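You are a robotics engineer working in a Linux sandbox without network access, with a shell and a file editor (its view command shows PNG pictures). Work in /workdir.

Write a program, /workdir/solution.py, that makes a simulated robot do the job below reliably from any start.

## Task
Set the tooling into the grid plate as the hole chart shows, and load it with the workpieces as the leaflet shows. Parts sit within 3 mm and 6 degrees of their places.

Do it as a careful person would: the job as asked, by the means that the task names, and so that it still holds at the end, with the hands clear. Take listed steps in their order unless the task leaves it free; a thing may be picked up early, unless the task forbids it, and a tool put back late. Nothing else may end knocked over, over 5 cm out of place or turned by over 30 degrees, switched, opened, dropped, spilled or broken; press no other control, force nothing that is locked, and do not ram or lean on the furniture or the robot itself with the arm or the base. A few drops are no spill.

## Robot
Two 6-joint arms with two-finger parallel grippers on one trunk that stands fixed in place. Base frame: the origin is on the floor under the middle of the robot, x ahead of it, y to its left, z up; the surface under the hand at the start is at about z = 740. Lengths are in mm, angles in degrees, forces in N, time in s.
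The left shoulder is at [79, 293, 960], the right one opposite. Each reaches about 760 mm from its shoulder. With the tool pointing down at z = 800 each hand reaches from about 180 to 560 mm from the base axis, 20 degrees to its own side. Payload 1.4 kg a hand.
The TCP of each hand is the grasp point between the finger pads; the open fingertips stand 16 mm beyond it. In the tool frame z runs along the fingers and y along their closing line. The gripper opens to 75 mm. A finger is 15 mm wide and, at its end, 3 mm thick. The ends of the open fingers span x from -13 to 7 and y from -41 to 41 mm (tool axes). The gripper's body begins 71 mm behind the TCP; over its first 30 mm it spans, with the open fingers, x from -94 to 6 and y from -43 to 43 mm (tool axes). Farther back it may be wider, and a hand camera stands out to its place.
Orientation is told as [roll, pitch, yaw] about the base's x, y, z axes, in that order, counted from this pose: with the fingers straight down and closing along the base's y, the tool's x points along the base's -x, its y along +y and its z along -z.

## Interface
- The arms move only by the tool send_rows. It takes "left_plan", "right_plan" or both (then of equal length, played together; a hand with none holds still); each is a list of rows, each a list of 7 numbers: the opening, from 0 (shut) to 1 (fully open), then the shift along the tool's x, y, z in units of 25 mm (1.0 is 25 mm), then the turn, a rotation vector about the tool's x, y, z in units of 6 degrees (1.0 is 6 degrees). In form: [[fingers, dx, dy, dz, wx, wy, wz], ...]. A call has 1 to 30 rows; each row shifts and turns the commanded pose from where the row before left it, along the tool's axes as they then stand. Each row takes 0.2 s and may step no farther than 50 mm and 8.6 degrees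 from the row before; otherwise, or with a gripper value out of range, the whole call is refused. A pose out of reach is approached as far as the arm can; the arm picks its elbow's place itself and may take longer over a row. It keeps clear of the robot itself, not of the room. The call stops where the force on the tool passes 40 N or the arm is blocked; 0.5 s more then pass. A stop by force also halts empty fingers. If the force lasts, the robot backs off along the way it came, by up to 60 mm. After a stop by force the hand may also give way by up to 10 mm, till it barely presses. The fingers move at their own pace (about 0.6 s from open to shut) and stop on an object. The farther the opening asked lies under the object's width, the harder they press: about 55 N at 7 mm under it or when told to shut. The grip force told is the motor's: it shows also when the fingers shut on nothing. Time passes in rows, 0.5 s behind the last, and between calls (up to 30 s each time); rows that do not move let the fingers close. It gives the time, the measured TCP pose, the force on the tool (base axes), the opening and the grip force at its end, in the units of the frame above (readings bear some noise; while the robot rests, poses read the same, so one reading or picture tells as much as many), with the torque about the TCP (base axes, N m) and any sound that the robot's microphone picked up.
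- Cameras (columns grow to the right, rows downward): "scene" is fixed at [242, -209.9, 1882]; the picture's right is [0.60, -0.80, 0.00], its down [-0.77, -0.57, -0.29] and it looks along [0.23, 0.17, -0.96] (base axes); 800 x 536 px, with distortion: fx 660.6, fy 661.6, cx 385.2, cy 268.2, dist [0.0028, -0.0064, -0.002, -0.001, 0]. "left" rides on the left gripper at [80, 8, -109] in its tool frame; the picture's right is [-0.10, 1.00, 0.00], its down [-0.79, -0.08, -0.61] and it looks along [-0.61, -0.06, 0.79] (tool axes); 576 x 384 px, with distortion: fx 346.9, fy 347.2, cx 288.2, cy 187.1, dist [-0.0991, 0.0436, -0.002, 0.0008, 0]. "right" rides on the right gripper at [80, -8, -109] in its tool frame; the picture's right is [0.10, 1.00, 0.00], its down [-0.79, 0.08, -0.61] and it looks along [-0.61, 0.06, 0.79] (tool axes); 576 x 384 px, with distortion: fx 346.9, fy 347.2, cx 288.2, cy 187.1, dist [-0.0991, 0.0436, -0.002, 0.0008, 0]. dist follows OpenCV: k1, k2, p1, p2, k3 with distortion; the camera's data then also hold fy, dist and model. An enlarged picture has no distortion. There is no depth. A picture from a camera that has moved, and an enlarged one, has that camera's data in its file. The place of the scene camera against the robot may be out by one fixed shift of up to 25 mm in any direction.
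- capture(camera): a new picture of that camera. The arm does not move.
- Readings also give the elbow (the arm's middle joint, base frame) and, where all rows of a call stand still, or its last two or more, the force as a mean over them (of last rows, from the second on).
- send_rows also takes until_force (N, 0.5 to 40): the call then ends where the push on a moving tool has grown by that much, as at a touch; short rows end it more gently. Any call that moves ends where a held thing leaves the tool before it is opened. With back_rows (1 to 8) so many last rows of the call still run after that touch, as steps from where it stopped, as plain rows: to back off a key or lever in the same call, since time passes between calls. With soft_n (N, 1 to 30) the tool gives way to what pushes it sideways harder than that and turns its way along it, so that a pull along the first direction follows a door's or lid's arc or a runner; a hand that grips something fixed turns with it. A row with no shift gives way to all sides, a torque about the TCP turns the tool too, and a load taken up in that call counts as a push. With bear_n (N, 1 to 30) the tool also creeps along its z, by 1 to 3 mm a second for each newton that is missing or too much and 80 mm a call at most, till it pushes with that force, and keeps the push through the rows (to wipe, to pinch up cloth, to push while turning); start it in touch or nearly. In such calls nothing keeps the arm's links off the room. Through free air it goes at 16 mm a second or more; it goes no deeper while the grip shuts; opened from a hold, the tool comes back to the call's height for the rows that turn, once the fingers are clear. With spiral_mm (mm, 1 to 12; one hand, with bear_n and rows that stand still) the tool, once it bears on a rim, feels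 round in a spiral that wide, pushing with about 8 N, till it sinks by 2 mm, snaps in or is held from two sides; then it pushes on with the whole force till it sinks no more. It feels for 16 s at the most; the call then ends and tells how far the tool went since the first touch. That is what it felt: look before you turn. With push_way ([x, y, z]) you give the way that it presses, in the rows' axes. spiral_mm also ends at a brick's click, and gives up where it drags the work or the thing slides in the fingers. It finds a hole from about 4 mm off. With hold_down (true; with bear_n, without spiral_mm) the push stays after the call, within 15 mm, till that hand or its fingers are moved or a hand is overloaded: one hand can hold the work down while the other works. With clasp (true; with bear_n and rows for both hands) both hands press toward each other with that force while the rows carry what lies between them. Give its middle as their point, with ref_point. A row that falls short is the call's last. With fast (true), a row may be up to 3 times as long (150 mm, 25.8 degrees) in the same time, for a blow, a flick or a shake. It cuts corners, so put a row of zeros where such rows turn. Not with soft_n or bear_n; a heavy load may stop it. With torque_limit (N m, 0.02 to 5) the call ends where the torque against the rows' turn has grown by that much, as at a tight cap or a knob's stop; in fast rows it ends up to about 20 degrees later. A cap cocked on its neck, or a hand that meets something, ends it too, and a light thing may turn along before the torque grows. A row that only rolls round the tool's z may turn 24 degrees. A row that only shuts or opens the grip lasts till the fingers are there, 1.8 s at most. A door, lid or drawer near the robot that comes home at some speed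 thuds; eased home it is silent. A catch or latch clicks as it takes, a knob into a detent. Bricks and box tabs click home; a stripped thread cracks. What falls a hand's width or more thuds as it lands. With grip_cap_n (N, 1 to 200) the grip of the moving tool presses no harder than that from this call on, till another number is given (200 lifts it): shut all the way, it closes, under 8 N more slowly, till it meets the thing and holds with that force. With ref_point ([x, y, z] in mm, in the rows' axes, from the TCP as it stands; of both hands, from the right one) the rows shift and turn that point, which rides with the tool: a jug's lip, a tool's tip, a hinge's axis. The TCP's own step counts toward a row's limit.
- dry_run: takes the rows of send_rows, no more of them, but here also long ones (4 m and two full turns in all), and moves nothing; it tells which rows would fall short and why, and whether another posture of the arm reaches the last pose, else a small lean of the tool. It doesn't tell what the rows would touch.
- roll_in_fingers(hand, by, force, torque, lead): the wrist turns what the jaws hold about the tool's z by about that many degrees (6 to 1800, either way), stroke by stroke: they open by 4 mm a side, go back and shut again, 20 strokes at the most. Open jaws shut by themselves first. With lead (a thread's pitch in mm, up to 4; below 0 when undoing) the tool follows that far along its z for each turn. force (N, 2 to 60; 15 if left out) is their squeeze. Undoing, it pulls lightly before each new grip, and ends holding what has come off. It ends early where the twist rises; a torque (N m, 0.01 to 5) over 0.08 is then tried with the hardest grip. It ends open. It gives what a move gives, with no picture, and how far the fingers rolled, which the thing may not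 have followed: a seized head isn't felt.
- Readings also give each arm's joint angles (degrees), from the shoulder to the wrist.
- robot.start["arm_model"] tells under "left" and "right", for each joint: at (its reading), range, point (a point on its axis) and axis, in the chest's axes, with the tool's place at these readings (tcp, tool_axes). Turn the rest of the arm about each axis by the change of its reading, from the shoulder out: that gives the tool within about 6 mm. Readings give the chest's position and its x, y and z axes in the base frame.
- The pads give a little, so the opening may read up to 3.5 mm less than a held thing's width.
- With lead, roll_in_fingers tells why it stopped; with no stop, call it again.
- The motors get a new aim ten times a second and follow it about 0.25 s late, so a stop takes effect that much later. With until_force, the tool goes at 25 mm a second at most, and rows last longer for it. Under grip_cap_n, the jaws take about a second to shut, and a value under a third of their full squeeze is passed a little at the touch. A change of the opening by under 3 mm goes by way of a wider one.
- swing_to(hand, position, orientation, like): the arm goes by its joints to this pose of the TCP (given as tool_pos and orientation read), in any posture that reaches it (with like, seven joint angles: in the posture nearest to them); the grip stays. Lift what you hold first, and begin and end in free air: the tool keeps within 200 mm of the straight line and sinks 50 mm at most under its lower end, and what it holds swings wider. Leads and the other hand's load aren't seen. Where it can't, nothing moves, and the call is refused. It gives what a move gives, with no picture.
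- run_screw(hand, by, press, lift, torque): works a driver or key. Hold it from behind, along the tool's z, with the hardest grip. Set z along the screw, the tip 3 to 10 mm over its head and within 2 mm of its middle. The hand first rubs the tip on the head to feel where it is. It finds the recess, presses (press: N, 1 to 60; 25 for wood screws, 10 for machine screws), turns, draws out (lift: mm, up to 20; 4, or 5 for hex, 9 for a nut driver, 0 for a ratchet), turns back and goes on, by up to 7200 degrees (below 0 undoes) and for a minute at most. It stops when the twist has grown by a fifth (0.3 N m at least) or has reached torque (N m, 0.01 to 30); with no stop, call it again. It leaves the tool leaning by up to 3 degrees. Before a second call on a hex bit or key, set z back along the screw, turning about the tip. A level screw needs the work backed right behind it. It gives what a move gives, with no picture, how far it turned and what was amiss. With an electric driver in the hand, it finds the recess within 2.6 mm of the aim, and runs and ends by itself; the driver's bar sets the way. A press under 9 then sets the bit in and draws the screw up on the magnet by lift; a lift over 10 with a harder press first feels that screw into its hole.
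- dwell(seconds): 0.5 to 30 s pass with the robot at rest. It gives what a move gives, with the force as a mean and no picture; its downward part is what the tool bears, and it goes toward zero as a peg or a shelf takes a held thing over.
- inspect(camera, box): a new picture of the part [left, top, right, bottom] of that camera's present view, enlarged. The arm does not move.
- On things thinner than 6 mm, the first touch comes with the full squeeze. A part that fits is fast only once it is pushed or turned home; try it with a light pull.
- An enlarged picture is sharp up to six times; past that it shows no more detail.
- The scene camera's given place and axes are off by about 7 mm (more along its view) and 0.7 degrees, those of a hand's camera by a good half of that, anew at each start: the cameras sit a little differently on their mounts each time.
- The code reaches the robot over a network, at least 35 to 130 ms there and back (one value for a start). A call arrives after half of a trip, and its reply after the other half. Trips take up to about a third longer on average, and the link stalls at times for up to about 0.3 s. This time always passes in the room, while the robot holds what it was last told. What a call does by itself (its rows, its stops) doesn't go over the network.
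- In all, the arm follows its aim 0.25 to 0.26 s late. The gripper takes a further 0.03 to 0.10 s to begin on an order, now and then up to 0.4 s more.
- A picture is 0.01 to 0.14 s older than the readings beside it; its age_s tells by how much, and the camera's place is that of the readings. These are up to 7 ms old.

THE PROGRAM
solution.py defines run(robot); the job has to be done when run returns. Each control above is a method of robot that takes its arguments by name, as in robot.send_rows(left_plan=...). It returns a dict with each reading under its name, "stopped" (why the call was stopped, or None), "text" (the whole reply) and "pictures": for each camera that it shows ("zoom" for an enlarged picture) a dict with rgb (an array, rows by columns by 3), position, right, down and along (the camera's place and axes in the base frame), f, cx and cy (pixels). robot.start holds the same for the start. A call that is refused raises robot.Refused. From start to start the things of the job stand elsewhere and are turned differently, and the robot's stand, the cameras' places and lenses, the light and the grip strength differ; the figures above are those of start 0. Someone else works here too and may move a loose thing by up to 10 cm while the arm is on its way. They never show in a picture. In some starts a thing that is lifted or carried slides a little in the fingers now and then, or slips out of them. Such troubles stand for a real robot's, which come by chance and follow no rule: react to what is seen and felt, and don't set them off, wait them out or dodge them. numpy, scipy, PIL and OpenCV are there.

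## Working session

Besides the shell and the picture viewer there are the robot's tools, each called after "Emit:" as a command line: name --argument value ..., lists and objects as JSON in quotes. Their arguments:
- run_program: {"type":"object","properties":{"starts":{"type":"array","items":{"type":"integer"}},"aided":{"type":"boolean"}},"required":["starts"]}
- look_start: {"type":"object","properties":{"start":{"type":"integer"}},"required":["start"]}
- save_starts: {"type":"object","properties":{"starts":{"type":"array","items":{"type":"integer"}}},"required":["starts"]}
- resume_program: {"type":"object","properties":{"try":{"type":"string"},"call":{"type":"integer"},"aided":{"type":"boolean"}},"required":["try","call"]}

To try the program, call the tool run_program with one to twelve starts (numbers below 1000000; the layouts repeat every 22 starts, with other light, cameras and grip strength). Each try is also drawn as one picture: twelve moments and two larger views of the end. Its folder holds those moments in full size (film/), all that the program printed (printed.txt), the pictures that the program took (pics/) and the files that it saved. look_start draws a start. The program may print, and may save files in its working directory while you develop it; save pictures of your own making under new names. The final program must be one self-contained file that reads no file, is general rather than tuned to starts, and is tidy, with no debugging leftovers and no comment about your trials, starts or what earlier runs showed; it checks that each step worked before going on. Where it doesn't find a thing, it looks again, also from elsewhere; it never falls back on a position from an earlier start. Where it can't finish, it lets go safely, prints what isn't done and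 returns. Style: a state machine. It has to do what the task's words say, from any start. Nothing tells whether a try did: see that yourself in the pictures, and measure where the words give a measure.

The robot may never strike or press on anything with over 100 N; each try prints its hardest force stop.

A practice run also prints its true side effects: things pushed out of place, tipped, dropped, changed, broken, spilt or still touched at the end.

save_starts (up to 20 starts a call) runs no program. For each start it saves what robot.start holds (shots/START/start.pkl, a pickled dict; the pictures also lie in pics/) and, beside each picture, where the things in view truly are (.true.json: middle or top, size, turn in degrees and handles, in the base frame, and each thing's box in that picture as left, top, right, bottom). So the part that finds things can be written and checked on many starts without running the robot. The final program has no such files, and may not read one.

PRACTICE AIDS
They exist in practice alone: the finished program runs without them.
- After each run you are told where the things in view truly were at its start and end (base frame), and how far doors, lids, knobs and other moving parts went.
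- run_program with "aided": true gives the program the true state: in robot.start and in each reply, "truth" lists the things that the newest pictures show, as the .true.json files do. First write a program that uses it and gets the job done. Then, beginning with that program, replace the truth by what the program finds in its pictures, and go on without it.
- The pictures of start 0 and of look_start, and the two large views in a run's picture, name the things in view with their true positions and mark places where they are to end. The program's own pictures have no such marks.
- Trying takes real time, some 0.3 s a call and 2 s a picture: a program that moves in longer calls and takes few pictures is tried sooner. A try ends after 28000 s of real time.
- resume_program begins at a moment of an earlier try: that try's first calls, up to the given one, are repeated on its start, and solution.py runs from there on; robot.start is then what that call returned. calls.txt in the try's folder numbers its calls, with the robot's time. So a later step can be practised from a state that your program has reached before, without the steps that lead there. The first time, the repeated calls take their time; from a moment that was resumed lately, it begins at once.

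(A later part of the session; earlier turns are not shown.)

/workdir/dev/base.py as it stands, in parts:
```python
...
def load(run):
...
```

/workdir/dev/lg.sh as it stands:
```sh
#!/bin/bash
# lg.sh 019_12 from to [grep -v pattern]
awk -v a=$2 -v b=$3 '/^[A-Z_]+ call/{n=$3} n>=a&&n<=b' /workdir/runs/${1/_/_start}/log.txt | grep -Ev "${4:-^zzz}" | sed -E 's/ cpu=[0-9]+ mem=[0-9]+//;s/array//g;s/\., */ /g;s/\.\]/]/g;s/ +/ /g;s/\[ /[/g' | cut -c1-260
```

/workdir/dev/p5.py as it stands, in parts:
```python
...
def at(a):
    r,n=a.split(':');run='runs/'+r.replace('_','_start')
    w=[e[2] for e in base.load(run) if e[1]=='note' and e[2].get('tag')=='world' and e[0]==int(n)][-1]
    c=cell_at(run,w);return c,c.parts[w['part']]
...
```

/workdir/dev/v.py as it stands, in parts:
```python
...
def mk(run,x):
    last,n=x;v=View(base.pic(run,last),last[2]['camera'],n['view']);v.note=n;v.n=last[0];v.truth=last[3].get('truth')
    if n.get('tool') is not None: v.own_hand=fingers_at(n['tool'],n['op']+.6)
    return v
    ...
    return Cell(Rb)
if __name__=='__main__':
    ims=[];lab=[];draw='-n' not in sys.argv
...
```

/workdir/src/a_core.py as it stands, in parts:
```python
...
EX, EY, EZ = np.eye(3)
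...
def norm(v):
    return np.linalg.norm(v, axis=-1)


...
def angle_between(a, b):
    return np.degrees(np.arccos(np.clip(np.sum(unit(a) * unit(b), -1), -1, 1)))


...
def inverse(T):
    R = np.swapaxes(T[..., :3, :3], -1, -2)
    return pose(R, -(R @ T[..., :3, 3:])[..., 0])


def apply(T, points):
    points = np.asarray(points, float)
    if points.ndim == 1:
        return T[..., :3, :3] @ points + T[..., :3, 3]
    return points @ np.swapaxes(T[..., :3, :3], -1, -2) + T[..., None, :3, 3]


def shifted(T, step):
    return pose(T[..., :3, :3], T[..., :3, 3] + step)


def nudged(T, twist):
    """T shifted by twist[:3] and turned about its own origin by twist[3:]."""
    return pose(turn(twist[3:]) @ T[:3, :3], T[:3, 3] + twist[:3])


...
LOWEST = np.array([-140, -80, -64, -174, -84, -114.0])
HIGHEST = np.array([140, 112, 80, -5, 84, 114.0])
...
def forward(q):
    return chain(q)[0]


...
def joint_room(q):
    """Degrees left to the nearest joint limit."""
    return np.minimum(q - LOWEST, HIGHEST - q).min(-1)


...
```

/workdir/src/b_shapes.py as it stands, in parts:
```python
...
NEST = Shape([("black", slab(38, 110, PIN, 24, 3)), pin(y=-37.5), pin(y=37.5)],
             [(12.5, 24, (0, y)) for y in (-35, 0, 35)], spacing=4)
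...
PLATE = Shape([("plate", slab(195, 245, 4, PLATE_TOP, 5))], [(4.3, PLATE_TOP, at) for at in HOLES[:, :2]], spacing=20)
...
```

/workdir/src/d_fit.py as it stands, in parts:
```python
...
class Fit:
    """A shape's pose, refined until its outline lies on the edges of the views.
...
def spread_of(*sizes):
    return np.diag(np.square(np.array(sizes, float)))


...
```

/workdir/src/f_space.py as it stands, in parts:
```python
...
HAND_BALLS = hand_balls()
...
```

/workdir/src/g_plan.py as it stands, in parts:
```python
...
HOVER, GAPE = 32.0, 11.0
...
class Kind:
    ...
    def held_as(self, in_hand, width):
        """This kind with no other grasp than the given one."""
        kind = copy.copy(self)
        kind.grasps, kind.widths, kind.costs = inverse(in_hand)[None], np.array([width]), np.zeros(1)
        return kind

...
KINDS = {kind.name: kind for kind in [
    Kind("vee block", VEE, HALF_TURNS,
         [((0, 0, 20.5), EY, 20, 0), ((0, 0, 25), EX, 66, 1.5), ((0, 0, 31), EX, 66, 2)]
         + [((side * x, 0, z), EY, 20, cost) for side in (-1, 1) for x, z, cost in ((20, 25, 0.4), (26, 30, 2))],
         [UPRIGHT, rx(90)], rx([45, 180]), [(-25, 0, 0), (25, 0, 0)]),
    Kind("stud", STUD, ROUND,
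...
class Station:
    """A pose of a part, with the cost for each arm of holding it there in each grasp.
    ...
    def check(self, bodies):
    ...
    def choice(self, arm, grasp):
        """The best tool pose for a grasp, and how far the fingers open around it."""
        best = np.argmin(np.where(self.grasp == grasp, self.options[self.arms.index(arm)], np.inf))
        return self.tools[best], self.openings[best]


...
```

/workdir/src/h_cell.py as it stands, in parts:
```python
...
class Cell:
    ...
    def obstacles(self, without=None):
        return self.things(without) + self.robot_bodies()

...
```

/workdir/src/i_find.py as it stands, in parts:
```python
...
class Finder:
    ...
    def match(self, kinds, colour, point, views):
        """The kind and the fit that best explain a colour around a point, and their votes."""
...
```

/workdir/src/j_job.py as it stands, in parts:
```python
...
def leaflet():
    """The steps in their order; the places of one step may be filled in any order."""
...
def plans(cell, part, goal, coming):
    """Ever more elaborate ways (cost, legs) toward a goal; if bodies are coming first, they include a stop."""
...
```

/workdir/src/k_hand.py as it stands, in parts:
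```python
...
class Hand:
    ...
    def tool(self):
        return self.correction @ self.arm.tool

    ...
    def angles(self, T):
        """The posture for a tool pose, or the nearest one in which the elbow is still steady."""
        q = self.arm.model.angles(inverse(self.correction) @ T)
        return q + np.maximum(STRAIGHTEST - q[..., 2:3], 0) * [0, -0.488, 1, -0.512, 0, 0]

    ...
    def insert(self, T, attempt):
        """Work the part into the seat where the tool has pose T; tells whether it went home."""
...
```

```bash
cd /workdir && cat > dev/ps.py <<'EOF'
"""statistics of the plate sights in logs"""
import glob,re,sys,collections,numpy as np
D=collections.defaultdict(list)
for f in sorted(glob.glob('runs/0%s_*/log.txt'%sys.argv[1])):
    st=None
    for l in open(f):
        if l[0].isupper(): st=l.split()[0];name=' '.join(l.split()[6:]);call=l.split()[2];first=True
        m=re.match(r'\s+sight (\S+) \[(.*)\] (\d+) q3 (\S+)',l)
        if m and st=='PUT':
            D[name].append((float(m[1]),np.linalg.norm([float(x) for x in m[2].split()]),int(m[3]),float(m[4]),f[5:-8],call,first));first=False
for k,v in D.items():
    a=np.array([x[:4] for x in v if x[6]]);print('%-24s n=%d sup %s corr %s'%(k,len(a),np.percentile(a[:,0],[0,10,50]).round(2),np.percentile(a[:,1],[50,90,100]).round(1)),sorted({x[4]+':'+x[5] for x in v if x[0]<.55})[:8])
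EOF
python dev/ps.py '2[45]'; cat src/b_shapes.py
```

```text
vee block at A5-A7       n=18 sup [0.58 0.61 0.8 ] corr [2.5 2.9 4.1] []
vee block at D5-D7       n=19 sup [0.64 0.72 0.84] corr [2.  2.6 2.9] ['024_start130:200']
stud at A3               n=18 sup [0.82 0.83 0.85] corr [1.1 2.3 2.6] []
stud at D3               n=18 sup [0.62 0.75 0.84] corr [1.1 1.7 1.8] []
stud at A2               n=18 sup [0.58 0.61 0.81] corr [1.1 1.8 2.1] []
mandrel at J6            n=19 sup [0.7  0.81 0.83] corr [1.3 2.  2.6] []
mandrel at F5            n=18 sup [0.69 0.74 0.82] corr [1.6 2.4 4. ] []
knob nest at F2-J2       n=18 sup [0.67 0.79 0.82] corr [1.  2.3 2.7] []
shaft at A6-D6           n=17 sup [0.45 0.7  0.81] corr [2.1 3.4 3.9] ['024_start124:513']
black ring at J6         n=16 sup [0.76 0.8  0.84] corr [1.9 2.4 2.7] []
brass ring at F5         n=16 sup [0.68 0.76 0.84] corr [1.7 2.5 3.2] []
green knob at F2-J2      n=17 sup [0.54 0.68 0.81] corr [1.  1.6 1.8] ['024_start130:607']
blue knob at F2-J2       n=17 sup [0.29 0.51 0.8 ] corr [1.  1.4 2.6] ['024_start119:1034', '025_start141:638']
orange knob at F2-J2     n=23 sup [0.24 0.37 0.74] corr [ 1.7 10.9 13. ] ['024_start119:1071', '025_start141:667', '025_start142:626', '025_start142:639', '025_start142:659', '025_start142:670', '025_start142:690', '025_start142:699']
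stud at D2               n=16 sup [0.68 0.72 0.82] corr [0.9 1.2 1.3] []
nameplate at A2-D3       n=18 sup [0.77 0.79 0.82] corr [1.2 2.4 3.2] []
from a_core import *  # dev
# ----------------------------------------------------------------------- shapes


def circle(radius, z, at=(0, 0), count=24):
    return rz(np.arange(count) * 360 / count) @ [radius, 0, z] + [*at, 0]


def turned(*profile, at=(0, 0)):
    """Corners of a round piece whose profile is given as (radius, z) pairs."""
    count = 28 if max(radius for radius, _ in profile) > 5 else 16
    return np.vstack([circle(radius / np.cos(np.pi / count), z, at, count) for radius, z in profile])


def slab(length, width, bottom, top, rounding=0.0, at=(0, 0)):
    """Corners of a block whose upright edges may be rounded."""
    signs = np.array(list(itertools.product((-1, 1), repeat=2)))
    middles = signs * (np.array([length, width]) / 2 - rounding) + at
    return np.vstack([circle(rounding, z, middle, 12) for middle in middles for z in (bottom, top)])


class Shape:
    """A rigid thing made of convex pieces, with points along its edges and on its skin.

    Pieces are (colour, corners) pairs; rims are the (radius, z, place) of holes.  The
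    origin moves to the middle of the bounding box.
    """

    def __init__(self, pieces, rims=(), spacing=2.0):
        corners = np.vstack([points for _, points in pieces])
        self.half = np.ptp(corners, axis=0) / 2
        self.middle = corners.min(0) + self.half
        self.corners, self.radius = corners - self.middle, norm(corners - self.middle).max()
        self.colour = pieces[0][0]
        self.pieces = [np.unique((points - self.middle).round(9), axis=0) for _, points in pieces]
        hulls = [ConvexHull(points) for points in self.pieces]
        solids = [hull.equations[np.unique(hull.equations.round(3), axis=0, return_index=True)[1]]
                  for hull in hulls]
        self.planes = np.vstack(solids).astype(np.float32)
        self.firsts = np.cumsum([0] + [len(solid) for solid in solids[:-1]])
        edges, skin = [], []
        for index, hull in enumerate(hulls):
            coloured = pieces[index][0] == self.colour
            for rows, kept in ((self.edges_of(hull, spacing), edges), (self.skin_of(hull, spacing), skin)):
                outside = (np.delete(self.distances(rows[:, :3]), index, 1) > 0.01).all(1)
                kept.append(np.column_stack([rows[outside], np.full(outside.sum(), coloured)]))
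        for radius, z, at in rims:
            spokes = circle(1, 0, count=max(16, int(6 * radius / spacing)))
            face = np.sign(z - self.middle[2]) * EZ + 0 * spokes
            edges.append(np.column_stack([spokes * radius + [*at, z] - self.middle, np.cross(face, spokes),
                                          face, face, np.zeros(len(spokes))]))
        self.edges, self.skin = np.vstack(edges), np.vstack(skin)
        bend = angle_between(self.edges[:, 6:9], self.edges[:, 9:12])
        self.sharp = (bend > 35) | (bend < 0.1)

    @staticmethod
    def edges_of(hull, spacing):
        """Rows of point, direction and the normals of the two faces that meet there."""
        rows = []
        for face, neighbours in enumerate(hull.neighbors):
            for corner, other in enumerate(neighbours):
                normals = hull.equations[[face, other], :3]
                if other > face and normals[0] @ normals[1] < 0.9999:
                    a, b = hull.points[np.delete(hull.simplices[face], corner)]
                    count = max(1, round(norm(b - a) / spacing))
                    rows += [[*a + (b - a) * (k + 0.5) / count, *unit(b - a), *normals.ravel()]
                             for k in range(count)]
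        return np.array(rows)

    @staticmethod
    def skin_of(hull, spacing):
        """Rows of point and normal, strewn evenly over the faces."""
        triangles = hull.points[hull.simplices]
        area = np.cumsum(norm(np.cross(triangles[:, 1] - triangles[:, 0], triangles[:, 2] - triangles[:, 0])))
        faces = np.searchsorted(area, np.arange(0.1, area[-1], 6 * spacing ** 2))
        shares = np.random.default_rng(0).dirichlet(np.ones(3), len(faces))
        return np.column_stack([(shares[:, None] @ triangles[faces])[:, 0], hull.equations[faces, :3]])

    def heights(self, points):
        return points.astype(np.float32) @ self.planes[:, :3].T + self.planes[:, 3]

    def distances(self, points):
        """Distance of each point from each piece; negative inside."""
        return np.maximum.reduceat(self.heights(points), self.firsts, -1)

    def crossings(self, points, eye):
        """For rays from the eye through points: whether the shape is before, and whether behind, them."""
        at_point = self.heights(points) + 0.08
        slope = self.heights(eye) + 0.08 - at_point
        share = -at_point / np.where(abs(slope) < 1e-6, 1e-6, slope)
        enter = np.maximum.reduceat(np.where(slope < 0, share, -9), self.firsts, -1)
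        leave = np.minimum.reduceat(np.where(slope < 0, 1, share), self.firsts, -1)
        return ((enter < leave) & (leave > 0)).any(-1), (enter < leave).any(-1)

    def outline(self, eye, most=150, wanted=True):
        """Edge points seen from eye, their outward directions across the line of sight,
        and which of them part the shape's own colour from the background."""
        sight = eye - self.edges[:, :3]
        first, second = (np.einsum("ij,ij->i", self.edges[:, k:k + 3], sight) > 0 for k in (6, 9))
        chosen = np.flatnonzero(wanted & ((first != second) | (self.sharp & first)))
        chosen = chosen[np.linspace(0, len(chosen) - 1, min(most, len(chosen))).astype(int)]
        edges = self.edges[chosen]
        outward = unit(np.cross(edges[:, 3:6], sight[chosen]))
        outward *= np.where(np.sum(outward * (edges[:, 6:9] + edges[:, 9:12]), 1) < 0, -1, 1)[:, None]
        hidden, backed = self.crossings(edges[:, :3], eye)
        return edges[~hidden, :3], outward[~hidden], (~backed & (edges[:, 12] > 0))[~hidden]


PIN, PITCH, PLATE_TOP = 10.0, 25.0, 22.0
HOLES = np.array([[(row - 3) * PITCH, (4 - column) * PITCH, PLATE_TOP]
                  for row in range(7) for column in range(9)])


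def pin(x=0.0, y=0.0):
    return "steel", turned((2.8, 0), (4, 1.5), (4, PIN), at=(x, y))


def vee_half(side):
    return "black", np.array([[side * x, y, z] for y in (-10, 10)
                              for x, z in ((0, PIN), (33, PIN), (33, 36), (14, 36), (0, 22))], float)


VEE = Shape([vee_half(-1), vee_half(1), pin(-25), pin(25)], spacing=3)
STUD = Shape([("steel", turned((6.5, PIN), (6.5, 25.5), (6, 26))), pin(),
              ("steel", turned((2, 26), (2, 30), (0.8, 33)))], spacing=1.5)
MANDREL = Shape([("steel", turned((15, PIN), (15, 21.4), (14.4, 22))), pin(),
                 ("steel", turned((10, 22), (10, 32.1), (8.2, 34)))])
NEST = Shape([("black", slab(38, 110, PIN, 24, 3)), pin(y=-37.5), pin(y=37.5)],
             [(12.5, 24, (0, y)) for y in (-35, 0, 35)], spacing=4)
SHAFT = Shape([("steel", turned((12, -25), (12, 25))), ("steel", turned((8, -60), (8, 60)))], spacing=3)
NAMEPLATE = Shape([("red", slab(40, 90, 0, 3, 3))],
                  [(2.8, z, (x, y)) for x in (-12.5, 12.5) for y in (-37.5, 37.5) for z in (0, 3)], spacing=3)
RINGS = {colour: Shape([(colour, turned((18, 0), (18, 14)))], [(10.4, z, (0, 0)) for z in (0, 14)])
         for colour in ("brass", "black")}
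KNOBS = {colour: Shape([(colour, turned((11.8, 0), (11.8, 7.5))),
                        (colour, turned((12, 8.8), (12, 17.9), (10.2, 20)))])
         for colour in ("green", "blue", "orange")}
PLATE = Shape([("plate", slab(195, 245, 4, PLATE_TOP, 5))], [(4.3, PLATE_TOP, at) for at in HOLES[:, :2]], spacing=20)
TOOL_TRAY = Shape([("white", slab(200, 230, 0, 17, 6))], spacing=10)
WORK_TRAY = Shape([("white", slab(200, 230, 0, 12, 6))]
                  + [("black", slab(34, 5, 12, 20, at=(0, y))) for y in (-68, -18)], spacing=10)
CARD = Shape([("white", slab(4, 428, 0, 305) @ ry(25).T)], spacing=12)
PLATFORM = Shape([("black", slab(280, 860, 85, 160))], spacing=60)


def finger_section(z, back, inner, outer):
    return [[x, y, z] for x in (back, 6.8) for y in (inner, outer)]


def finger(side):
    sections = np.array([finger_section(16, -5, 0, 2.8), finger_section(-11, -29.5, 0.3, 7.5),
                         finger_section(-30, -48, 1, 15), finger_section(-54, -94, 1.5, 25)], float)
    return Shape([("black", sections[k:k + 2].reshape(-1, 3) * [1, side, 1]) for k in range(3)], spacing=3)


FINGERS = {side: finger(side) for side in (-1, 1)}


def fingers_at(tool, opening):
    return [(shape, tool @ pose(p=shape.middle + side * opening / 2 * EY)) for side, shape in FINGERS.items()]
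```

```bash
cd /workdir && cat > dev/ks.py <<'EOF'
"""replay knob plate sights with plate / nest landmarks"""
from v import *
def sights(run):
    L=base.load(run);out=[];last=None;world=None;hold=None;V=None
    for e in L:
        if e[1]=='inspect': last=e
        if e[1]=='note':
            n=e[2]
            if 'view' in n:
                V=(last,n)
                if n['tag']=='PUT': out.append([e[0],V,world,hold])
            elif n.get('tag')=='world': world=n
            elif n.get('tag')=='held':
                hold=(n['k'],inverse(V[1]['tool'])@n['T'])
                if V[1]['tag']=='PUT': out.pop()
    return out
if __name__=='__main__':
  rnd=np.random.default_rng(0)
  for run in sorted(glob.glob('runs/0%s_*'%sys.argv[1])):
    for n,V,w,(k,hold) in sights(run):
        if not k.endswith(' knob'): continue
        v=mk(run,V);v.doubt=.02;tool=V[1]['tool'];p=(tool@hold)[:3,3]
        B=[(KINDS[kk].shape,T) for i,(kk,T,f) in enumerate(w['parts']) if i in w['filled']]+[(PLATE,w['fx']['plate'])]
        res=[]
        for S in (PLATE,NEST):
            T=[T for s,T in B if s is S][0];others=[b for b in B if b[0] is not S]+[(KINDS[k].shape,tool@hold)]
            f=Fit(S,T,spread_of(1,1,1,.15,.15,.15),[v],others,(4,2,1))
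            res.append((f.support,sum(e.count for e in f.edges),apply(T@inverse(f.T),p)-p))
        print(run[5:].replace('start',''),n,k[:2],'el %2.0f'%(90-angle_between(v.eye-p,EZ)),*['| %.2f %3d %s'%(r[0],r[1],r[2].round(1)) for r in res])
EOF
python dev/ks.py '25' > /tmp/ks.txt; wc -l /tmp/ks.txt; awk '$7<0.72' /tmp/ks.txt | head -50; echo; awk '$7>=0.72' /tmp/ks.txt | head -16
```

```text
90 /tmp/ks.txt
025_138 806 bl el  6 | 0.69  39 [-0.7  0.7 -0.9] | 0.80 105 [-1.8 -0.  -0.7]
025_138 808 bl el  6 | 0.63  37 [-0.5 -0.6 -0.7] | 0.81 105 [-1.3 -0.7 -0.7]
025_138 810 bl el  6 | 0.64  35 [-0.8 -0.6 -0.6] | 0.81 105 [-1.1 -0.6 -0.7]
025_141 641 bl el -2 | 0.29  14 [-0.3  0.6  0.1] | 0.79  85 [-0.8  0.9  0.1]
025_141 643 bl el -2 | 0.28  14 [-0.3  0.2 -0.2] | 0.82 102 [-1.   0.1 -0.3]
025_141 670 or el  0 | 0.33  17 [-1.5  0.9  0.2] | 0.78 102 [-1.7  1.4 -0.1]
025_141 672 or el  0 | 0.33  17 [-1.1 -1.   0.1] | 0.81 103 [-1.1 -0.4 -0.2]
025_142 603 bl el  6 | 0.64  33 [-0.4  0.8 -0.4] | 0.81  94 [-1.3  0.7 -0.2]
025_142 629 or el -10 | 0.31  16 [-0.6  0.1 -0.6] | 0.81  61 [-0.8  0.7 -0.5]
025_142 631 or el -10 | 0.35  17 [-0.6 -0.7 -0.5] | 0.80  61 [-0.7 -0.1 -0.4]
025_142 633 or el -10 | 0.34  17 [-0.9 -0.8 -0.5] | 0.82  61 [-0.5 -0.1 -0.5]
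025_142 642 or el -7 | 0.23  17 [-1.3 -1.1 -0.4] | 0.77  61 [-0.7 -0.8 -0.4]
025_142 644 or el -7 | 0.29  17 [-0.4 -0.7 -0.7] | 0.76  61 [-0.7 -0.7 -0.4]
025_142 646 or el -7 | 0.30  17 [-0.2 -0.6 -0.5] | 0.75  61 [-0.8 -0.5 -0.3]
025_142 648 or el -7 | 0.29  17 [-1.4 -0.6  0. ] | 0.78  61 [-0.9 -0.1 -0.2]
025_142 650 or el -7 | 0.25  17 [-0.9 -0.8 -0.3] | 0.76  61 [-0.8 -0.4 -0.4]
025_142 652 or el -7 | 0.35  19 [-1.2 -1.2 -0. ] | 0.80  61 [-0.7 -1.  -0.2]
025_142 662 or el 15 | 0.49  26 [-1.  -0.2 -0.1] | 0.79  91 [-1.2 -0.1 -0.2]
025_142 664 or el 15 | 0.50  27 [-1.2 -1.4  0.2] | 0.77  88 [-1.4 -1.2  0.1]
025_142 673 or el -8 | 0.33  19 [-0.9 -0.3 -0.3] | 0.82  61 [-1.1 -0.6 -0.3]
025_142 675 or el -8 | 0.35  19 [-0.7 -1.7 -0.3] | 0.83  61 [-0.8 -1.7 -0.2]
025_142 677 or el -8 | 0.31  19 [-0.7 -1.9 -0.4] | 0.83  61 [-0.7 -2.  -0.3]
025_142 679 or el -8 | 0.34  19 [-0.6 -1.2 -0.4] | 0.81  61 [-0.9 -1.2 -0.3]
025_142 681 or el -8 | 0.34  19 [-0.6 -1.2 -0.3] | 0.81  61 [-1.1 -1.2 -0.2]
025_142 683 or el -8 | 0.34  19 [-0.6 -1.3 -0.3] | 0.81  61 [-1.  -1.3 -0.1]
025_142 693 or el -9 | 0.29  17 [-0.2 -1.6 -0.4] | 0.57  61 [-1.2  1.  -0.3]
025_142 702 or el 15 | 0.56  28 [-1.2  0.5  0.1] | 0.80  98 [-1.5  0.5 -0.2]
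025_142 704 or el 15 | 0.58  29 [-1.3 -0.7  0.3] | 0.80  96 [-1.2 -0.6 -0.1]
025_142 706 or el 15 | 0.55  28 [-1.2 -0.7  0.2] | 0.81  96 [-1.1 -0.5 -0.3]
025_142 708 or el 15 | 0.55  28 [-1.2 -0.6  0.3] | 0.80  97 [-1.2 -0.5 -0.1]
025_142 710 or el 15 | 0.54  29 [-1.1 -0.4  0.1] | 0.81  98 [-1.3 -0.3 -0.1]

025_118 741 gr el 61 | 0.82 103 [-0.6  1.3 -0.2] | 0.81  57 [-0.5  1.1  0.1]
025_118 743 gr el 61 | 0.82 103 [-1.   1.8 -0.5] | 0.82  55 [-0.9  1.6 -0.3]
025_118 745 gr el 61 | 0.81 105 [-0.9  1.2 -0.2] | 0.79  43 [-0.8  0.9  0.2]
025_118 747 gr el 61 | 0.81 105 [-0.7  1.8 -0.6] | 0.82  59 [-0.6  1.6 -0.2]
025_118 777 bl el 23 | 0.83  59 [-0.5  0.8 -0.4] | 0.79  86 [-1.4  0.8  0.1]
025_118 779 bl el 23 | 0.82  60 [-0.1 -0.6 -0.4] | 0.79  90 [-1.  -0.6  0.2]
025_118 781 bl el 23 | 0.81  60 [ 0.  -0.6 -0.2] | 0.78  70 [ 0.  -0.4 -0.1]
025_118 783 bl el 23 | 0.83  59 [-0.2 -0.6 -0.6] | 0.79  90 [-1.1 -0.6 -0.1]
025_118 809 or el 58 | 0.79  90 [-0.2  1.2 -0.8] | 0.77  58 [0.2 0.4 0. ]
025_132 682 gr el 48 | 0.77  87 [-0.6  0.8 -0.4] | 0.81  69 [-0.8  0.7  0.1]
025_132 684 gr el 48 | 0.79  87 [-1.1  0.6 -0.3] | 0.82  70 [-1.3  0.5  0.1]
025_132 686 gr el 48 | 0.78  87 [-1.   1.1 -0.5] | 0.82  69 [-1.2  1.   0.1]
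025_132 688 gr el 48 | 0.78  87 [-0.9  1.1 -0.6] | 0.82  69 [-1.1  0.9  0. ]
025_132 690 gr el 48 | 0.79  87 [-1.   1.  -0.6] | 0.82  70 [-1.2  0.9 -0.1]
025_132 692 gr el 48 | 0.77  87 [-0.9  1.2 -0.4] | 0.83  70 [-1.1  1.1  0.1]
025_132 719 bl el 78 | 0.76  61 [-0.6 -1.1 -0.7] | 0.81  39 [-0.4 -0.9  0.1]
```

```bash
cd /workdir && dev/lg.sh 025_142 716 850 'glide\|settle\|sight\|align' | cut -c1-170 | head -70; cat src/f_space.py
```

```text
CARRY call 716 t=1118 orange knob at F2-J2
 hold 0.60 (first 0.58) [-0.24 0.06 -0.07 1.51 -1.3 0.29] opening 22.6
 target [-280. -170. 12] False 0.6
PUT call 719 t=1125 orange knob at F2-J2
 hold 0.59 (first 0.58) [0.41 -0.03 -0.11 -0.31 1.61 0.51] opening 22.6
 settle [2.13 0.13 -0.48] load 0.5 -0.4
 glide [-0.14 -0.16 0.08] [0.01 0.14 -0.08] [-3.8 0.7 3.5]
 glide [-0.12 -0. 0.11] [0. 0.03 0. ] [0. -0.3 0.2]
 glide [-2.82 2.39 -0.82] [0.03 0.73 0.1 ] [1.8 0.4 -1. ]
EXAMINE call 726 t=1137 orange knob at F2-J2
 measure orange knob 0.59/0.44 [-279.23 -166.83 10.81] [0.77 3.17 -1.27] tilt 89 2
PLAN call 730 t=1142 orange knob at F2-J2
 plan 2.4 [('right', ([-50 -98 39]), ([1 39 28 -42 0 1]), ([7 37 57 -159 8 4]))] [2.4]
PICK call 730 t=1142 orange knob at F2-J2
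 settle [1.48 -0.89 0.62] load 0.0 +0.2
 sight 0.54 [1.08 -0.52 -0.16] 12 q3 28
 align -0.24
 glide [-1.67 0.49 0.25] [0.21 0.09 -0.02] [-0.4 0.4 1.7]
 opening 23.0 of 24
 glide [4.11 -0.28 0.74] [-0.03 -0.78 -0.1 ] [3.2 -0.8 -1.8]
CARRY call 738 t=1157 orange knob at F2-J2
 hold 0.54 (first 0.49) [0.24 -0.98 -0.9 -1.33 0.38 0.32] opening 23.0
 target [-280. 30. 12] False 0.3
PUT call 741 t=1162 orange knob at F2-J2
 hold 0.54 (first 0.53) [0. 0. -0. -0.09 -0.06 -0.29] opening 23.0
 settle [0.11 0.76 -1.32] load 0.5 -0.2
 glide [-0.36 -0.2 1.16] [-0.05 0.02 -0.3 ] [-1.9 -0.7 3.1]
 glide [0.01 -0.07 0.03] [-0.02 -0.01 0.01] [-1. -0.8 1.3]
 glide [0.73 -0.31 -0.49] [-0.24 0.23 -0. ] [1.2 0.3 -1.6]
EXAMINE call 748 t=1174 orange knob at F2-J2
 measure orange knob 0.58/0.42 [-282.17 33.1 10.87] [-2.17 3.1 -1.2 ] tilt 88 2
PLAN call 752 t=1179 orange knob at F2-J2
 plan 2.4 [('right', ([-50 -98 39]), ([46 51 2 -30 2 -1]), ([7 37 57 -159 8 4]))] [2.4]
PICK call 752 t=1179 orange knob at F2-J2
 settle [0.55 0.14 -0.47] load 0.0 -0.1
 sight 0.50 [0.81 0.29 -0.03] 12 q3 2
 align -0.83
 glide [-0.63 -0.47 -0.61] [0.02 -0.11 -0.23] [1.1 -0.1 0.6]
 opening 22.6 of 24
 glide [2.25 -0.23 2.82] [0.24 -0.47 0.07] [0.5 0.8 -1.3]
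CARRY call 760 t=1194 orange knob at F2-J2
 hold 0.52 (first 0.51) [0.47 -1.06 -0.85 -0.36 1.1 -0.76] opening 22.6
 target [-180. -170. 12] False 0.6
PUT call 763 t=1199 orange knob at F2-J2
 hold 0.53 (first 0.52) [0.04 0. -0.06 -0.16 -0.06 0.06] opening 22.6
 settle [0.9 -0.39 0.08] load 0.5 -0.3
 glide [-0.73 0.33 1.07] [-0.08 0.05 0.16] [-1.5 0.6 2.6]
 glide [-0.34 -0. 0.11] [-0. 0.08 0. ] [-2.9 -0.6 2.2]
 glide [-0.63 -0.44 -1.43] [-0. 0.29 0. ] [-1.8 0.2 -1. ]
EXAMINE call 770 t=1211 orange knob at F2-J2
 measure orange knob 0.56/0.44 [-179.27 -167.74 11.63] [0.73 2.26 -0.45] tilt 88 2
PLAN call 774 t=1217 orange knob at F2-J2
 plan 2.4 [('right', ([-50 -98 39]), ([0 53 -2 -27 0 1]), ([7 37 57 -159 8 4]))] [2.39]
PICK call 774 t=1217 orange knob at F2-J2
 settle [0.02 0.18 0.37] load 0.0 +0.1
 sight 0.50 [1.07 0.37 0.79] 12 q3 -3
 align -0.22
 glide [-1.57 0.44 0.41] [-0.17 0.18 0.05] [-0.2 -0.1 1.6]
 opening 23.0 of 24
 glide [3.93 -0.97 2.42] [0.06 -0.85 -0.04] [3.2 -0.3 -0.8]
CARRY call 782 t=1232 orange knob at F2-J2
 hold 0.52 (first 0.51) [1.29 -0.97 -1.26 -0.14 1.24 0.47] opening 23.0
 target [-280. -170. 12] False 0.4
PUT call 785 t=1236 orange knob at F2-J2
 hold 0.55 (first 0.54) [0.03 0.03 -0.04 0.59 0.05 0.2 ] opening 23.0
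 settle [1.42 -0.05 0.27] load 0.5 -0.2
 glide [-3.87 0.08 1.04] [-0.08 0.82 0.19] [-1.5 0.5 3.1]
 glide [-0.15 -0. 0.17] [-0. 0.05 0. ] [-0.7 1.1 1.9]
 glide [-0.58 -0.49 -0.55] [0. 0.08 -0.13] [0.8 0.6 -2.5]
EXAMINE call 792 t=1248 orange knob at F2-J2
from d_fit import *  # dev
from e_arm import *  # dev
# ------------------------------------------------------------------- free space


def hand_balls():
    """Balls that fill a hand, as rows of x, y, z, radius and the finger's side (or 0)."""
    balls, levels = [], [-54, -30, -11, 16]
    for z in (14.6, 11, 7, 2, -4, -11, -19, -28, -38, -50):
        radius, back = np.interp(z, levels, [12.5, 7.5, 3.8, 1.4]), np.interp(z, levels, [-94, -48, -29.5, -5])
        count = 1 + int(np.ceil((6.8 - back - 2 * radius) / (5 + radius)))
        balls += [[x, side * radius, z, radius, side] for side in (-1, 1)
                  for x in np.linspace(back + 1.2 * radius, 6.8 - radius, count)]
    balls += [[x, y, -77, 15, 0] for x in (-82, -57, -31, -6) for y in (-30, 0, 30)]
    balls += [[-44, 0, z, 32, 0] for z in (-105, -140, -172)]
    balls += [[x, 0, -122, 9, 0] for x in (5, 25, 45, 65)]
    balls = np.array(balls + [[-85, 0, -95, 16, 0], [87, -8, -118, 11, 0], [87, 8, -118, 11, 0]], float)
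    balls[:, 3] += 0.03 * norm(balls[:, :3] - 14 * EZ)
    return balls


HAND_BALLS = hand_balls()
FINGERTIPS = HAND_BALLS[HAND_BALLS[:, 2] > -25]


def placed_balls(T, points, radius):
    points = apply(T, points)
    return np.concatenate([points, np.broadcast_to(radius, points.shape[:-1])[..., None]], -1)


def hand_at(tool, opening, balls=HAND_BALLS):
    return placed_balls(tool, balls[:, :3] + balls[:, 4:] * opening / 2 * EY, balls[:, 3])


def links_at(arm, q):
    """Balls around the arm's links, from the wrist to the shoulder."""
    _, p, axes = chain(q + arm.model.zeros)
    shoulder, elbow, wrist, hand = (p[..., k, :] for k in range(1, 5))
    points = [hand + 62 * axes[..., 4, :], wrist + 35 * axes[..., 4, :], *np.linspace(wrist, elbow, 6),
              *np.linspace(elbow, shoulder, 6)[1:-1]]
    return placed_balls(arm.model.base, np.stack(points, -2), np.repeat([46, 55], [4, 8]))


def gaps_to(bodies, balls, cap, table=True):
    """Each ball's distance, up to cap, from the table and from the (shape, pose) bodies."""
    flat = np.ascontiguousarray(balls.reshape(-1, 4).T, np.float32)
    low, high = flat[:3] - flat[3], flat[:2] + flat[3]
    gaps = np.minimum(low[2], cap) if table else np.full_like(low[2], cap)
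    for shape, T in bodies:
        corners = apply(T, shape.corners)
        first, last = (corners.min(0) - cap).tolist(), (corners.max(0) + cap).tolist()
        near = np.flatnonzero((low[2] < last[2]) & (low[0] < last[0]) & (low[1] < last[1])
                              & (high[0] > first[0]) & (high[1] > first[1]))
        if len(near):
            local = (flat[:3, near].T - T[:3, 3]) @ T[:3, :3]
            gaps[near] = np.minimum(gaps[near], shape.distances(local).min(1) - flat[3, near])
    return gaps.reshape(balls.shape[:-1])


def gap_between(balls, others):
    """The least distance between two sets of balls."""
    a, b = balls[..., :3], np.swapaxes(others[..., :3], -1, -2)
    squares = (a * a).sum(-1, keepdims=True) - 2 * a @ b + (b * b).sum(-2, keepdims=True)
    return (np.sqrt(abs(squares)) - balls[..., 3:] - others[..., None, :, 3]).min((-1, -2))


def clearance(arm, q, opening, bodies, cap=25.0, load=None, other=None):
    """The room around an arm in postures q; load is a held (shape, pose in the hand)."""
    tool, links = arm.model.tool(q), links_at(arm, q)
    hand = hand_at(tool, opening)
    balls = [hand, links]
    if load is not None:
        points = load[0].edges[::len(load[0].edges) // 60, :3]
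        balls.append(placed_balls(tool @ load[1], points, 1.0))
    balls = np.concatenate(balls, -2)
    room = gaps_to(bodies, balls, cap).min(-1)
    room = np.where(gap_between(hand[..., -3:, :], links) > 8, room, -1.0)
    if other is not None:
        obstacle = np.vstack([hand_at(other.tool, other.opening)[::-2], links_at(other, other.q)])
        room = np.minimum(room, gap_between(balls, obstacle) - 12)
    return room


def route(arm, goal, groups, load=None):
    """Waypoints that take the arm to the posture goal clear of each group of bodies, or None."""
    start = arm.commanded
    ends = arm.model.tool(np.array([start, goal]))

    def room(q):
        return np.array([clearance(arm, q, arm.opening, bodies, load=load, other=arm.rig.other(arm))
                         for bodies in groups])

    def shortfall(a, b):
        line = np.linspace(a, b, int(3 + (abs(b - a) * [2, 2, 2, 1, 1, 1]).max() / 3))
        marks = HAND_BALLS[[0, -1], :3]
        gone = norm(apply(arm.model.tool(line), marks)[:, None] - apply(ends, marks)).min(-1)
        return (np.minimum((at_ends[:, None] + 0.12 * gone).min(-1), 20) - room(line)).max()

    def vias(q, T):
        above = arm.model.angles(shifted(T, np.outer([45, 100], EZ)))
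        lifted = q - np.outer([0, 7, 16, 30], [0, 1, 0, 0, 0, 0])
        folded = [[q[0], *arm.parked[1:4], *q[4:] * share] for share in (1, 0)]
        options = np.vstack([lifted, above, folded, [q[0], 0, -10, -40, 0, 0]])
        return [via for via in options if (via == q).all() or joint_room(via) > -1]

    def length(*postures):
        return sum((abs(b - a) * [1.5, 1.5, 1.2, 1, 1, 0.8]).max() for a, b in itertools.pairwise(postures))

    at_ends = np.minimum(room(np.array([start, goal])), 10) - 1.5
    first = [(via, shortfall(start, via)) for via in vias(start, ends[0])]
    last = [(via, shortfall(via, goal)) for via in vias(goal, ends[1])]
    for tolerance in (0, 7):
        pairs = [(a, b) for a, short_a in first for b, short_b in last if max(short_a, short_b) <= tolerance]
        for a, b in sorted(pairs, key=lambda pair: length(start, *pair, goal)):
            if shortfall(a, b) <= tolerance:
                return [q for before, q in itertools.pairwise([start, a, b, goal]) if (q != before).any()] or [goal]
    return None
```

```bash
cd /workdir && cat dev/p5.py dev/p6.py; grep -n "def joint_room" -B12 -A8 src/a_core.py
```

```text
"""p5.py run:call ... : plans at a logged PLAN moment, draws best makeshift pinch"""
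import sys;sys.path.insert(0,'/workdir/dev')
from v import *
np.set_printoptions(precision=1,suppress=True,linewidth=200)
def at(a):
    r,n=a.split(':');run='runs/'+r.replace('_','_start')
    w=[e[2] for e in base.load(run) if e[1]=='note' and e[2].get('tag')=='world' and e[0]==int(n)][-1]
    c=cell_at(run,w);return c,c.parts[w['part']]
if __name__=='__main__':
  ims=[]
  for a in sys.argv[1:]:
    c,p=at(a);print(a,p.kind.name,p.T[:3,3])
    for f in(source,lambda c,p:source(c,p,3.5),makeshift_source):
        t=time.time();S=f(c,p)
        if not np.isfinite(S.costs).any(): print('  none');continue
        i,g=np.unravel_index(S.costs.argmin(),S.costs.shape);T,op=S.choice(c.arms[i],g);q=c.arms[i].model.angles(T)
        print('  %.1f hold %.1f reach %.1f'%(S.costs.min(),S.kind.costs[g],S.reach_cost(c.arms[i],T[None])[0]),c.arms[i].side,q.round(),'phi %.0f w %.0f'%(np.degrees(np.arcsin(T[2,1])),op-GAPE),'%.1fs'%(time.time()-t))
    for u,w in((T[:3,1],T[:3,2]),(T[:3,0],T[:3,2]),(T[:3,1],T[:3,0]),(unit(T[:3,2]*[1,1,0]),-EZ)):
        im=np.full((200,260,3),255,np.uint8);o=apply(T,9*EZ)
        for B,col in(([p.body],(0,0,255)),(fingers_at(T,op),(255,0,0)),(list(c.fixtures.values())[:2]*int(w[2]==-1),(0,150,0))):
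            for P in pieces_of(*B): cv2.polylines(im,[cv2.convexHull((np.column_stack([(P-o)@u,(P-o)@w])*2.6+[150,110]).astype(np.int32))],True,col,1,cv2.LINE_AA)
        ims.append(im)
  mont(ims,4)
"""p6.py run_start:call place : full plans at a logged moment"""
import sys;sys.path.insert(0,'/workdir/dev')
from p5 import *
def show(c,p,goal,n=int(__import__("os").environ.get("N",2))):
    t=time.time()
    for cost,legs in itertools.islice(plans(c,p,goal,[]),n):
        print('  %.1f'%cost,[(a.side[0],'w%.0f'%s0.kind.widths[g],a.model.angles(s0.choice(a,g)[0]).round().astype(int)[2:].tolist(),s1 and (s1.T[:3,3].round().tolist(),round(angle_between(s1.T[:3,2],EZ)))) for a,g,s0,s1 in legs],'%.0fs'%(time.time()-t))
if __name__=='__main__':
  for a in sys.argv[1:]:
    a,name=a.split('/');c,p=at(a);print(a,p.kind.name,p.T[:3,3])
    show(c,p,[x for s in leaflet() for x in s if name in x.name][0].T)
165-    pitch = np.degrees(np.arctan2(R[..., 0, 2], R[..., 2, 2]))
166-    q5 = np.degrees(np.arcsin(np.clip(-R[..., 1, 2], -1, 1)))
167-    q6 = np.degrees(np.arctan2(R[..., 1, 0], R[..., 1, 1]))
168-    wrist = (rz(-q1) @ hand[..., None])[..., 0] - ry(pitch) @ WRIST - SHOULDER
169-    a, b = norm(UPPER_ARM), norm(FOREARM)
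170-    bend = np.arccos(np.clip((norm(wrist) ** 2 - a * a - b * b) / (2 * a * b), -1, 1))
171-    q2 = np.degrees(np.arctan2(wrist[..., 0], wrist[..., 2])
172-                    - np.arctan2(b * np.sin(bend), a + b * np.cos(bend)))
173-    q3 = np.degrees(bend - np.arctan2(FOREARM[0], FOREARM[2]))
174-    return np.stack([q1, q2, q3, pitch - q2 - q3, q5, q6], -1)
175-
176-
177:def joint_room(q):
178-    """Degrees left to the nearest joint limit."""
179-    return np.minimum(q - LOWEST, HIGHEST - q).min(-1)
180-
181-
182-def weight_torque(q):
183-    """Rough torque (N m) of the arm's own weight about each joint."""
184-    T, p, axes = chain(q)
185-    masses = [(1.5, (p[..., 1, :] + p[..., 2, :]) / 2), (1.0, (p[..., 2, :] + p[..., 3, :]) / 2),
```

```bash
cd /workdir && cat > /tmp/t.py <<'EOF'
import sys;sys.path.insert(0,'/workdir/dev')
from p6 import *
c,p=at('025_142:730');goal=leaflet()[-1][-1].T
cost,legs=next(plans(c,p,goal,[]));arm,g,s0,s1=legs[0];T,op=s1.choice(arm,g);q=arm.model.angles(T)
print(cost,q,T[2,2],joint_room(q),apply(T,HAND_BALLS[-1,:3]),HAND_BALLS[-1,3],LOWEST,HIGHEST,apply(forward(arm.model.angles(shifted(T,HOVER*EZ))),HAND_BALLS[-1,:3]))
hold=inverse(p.kind.grasps[g]);r=np.random.default_rng(0)
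for k in range(8):
    d=r.normal(0,1,6);S=Station(p.kind.held_as(nudged(hold,d),24),goal,[arm],seat=True,leeway=2);a=S.costs.min();S.check(c.obstacles(p));print(d,a,S.costs.min())
EOF
python /tmp/t.py
```

```text
2.399583386971468 [   6.9   36.7   57.2 -158.8    7.8    4.2] -0.40673664307580026 15.18448429265689 [-198.7 -129.1   15.8] 15.748820906288213 [-140.  -80.  -64. -174.  -84. -114.] [140. 112.  80.  -5.  84. 114.] [ 273.6   37.9 -175.3]
[ 0.1 -0.1  0.6  0.1 -0.5  0.4] 0.5930642862476574 1.6904186983265148
[ 1.3  0.9 -0.7 -1.3 -0.6  0. ] 0.5889300634912985 1.3923944165758626
[-2.3 -0.2 -1.2 -0.7 -0.5 -0.3] inf inf
[ 0.4  1.  -0.1  1.4 -0.7  0.4] 0.595802165076559 1.7344809123403024
[ 0.9  0.1 -0.7 -0.9 -0.5  0.2] 0.5921852458239684 1.6584464181185852
[-1.  -0.2 -0.2  0.5  0.2  0.4] inf inf
[-0.7 -0.1  0.8  1.5 -1.3  1.5] 0.5871609358027843 2.38091110269579
[ 1.3  0.8  0.3 -0.3  1.5  2. ] inf inf
```

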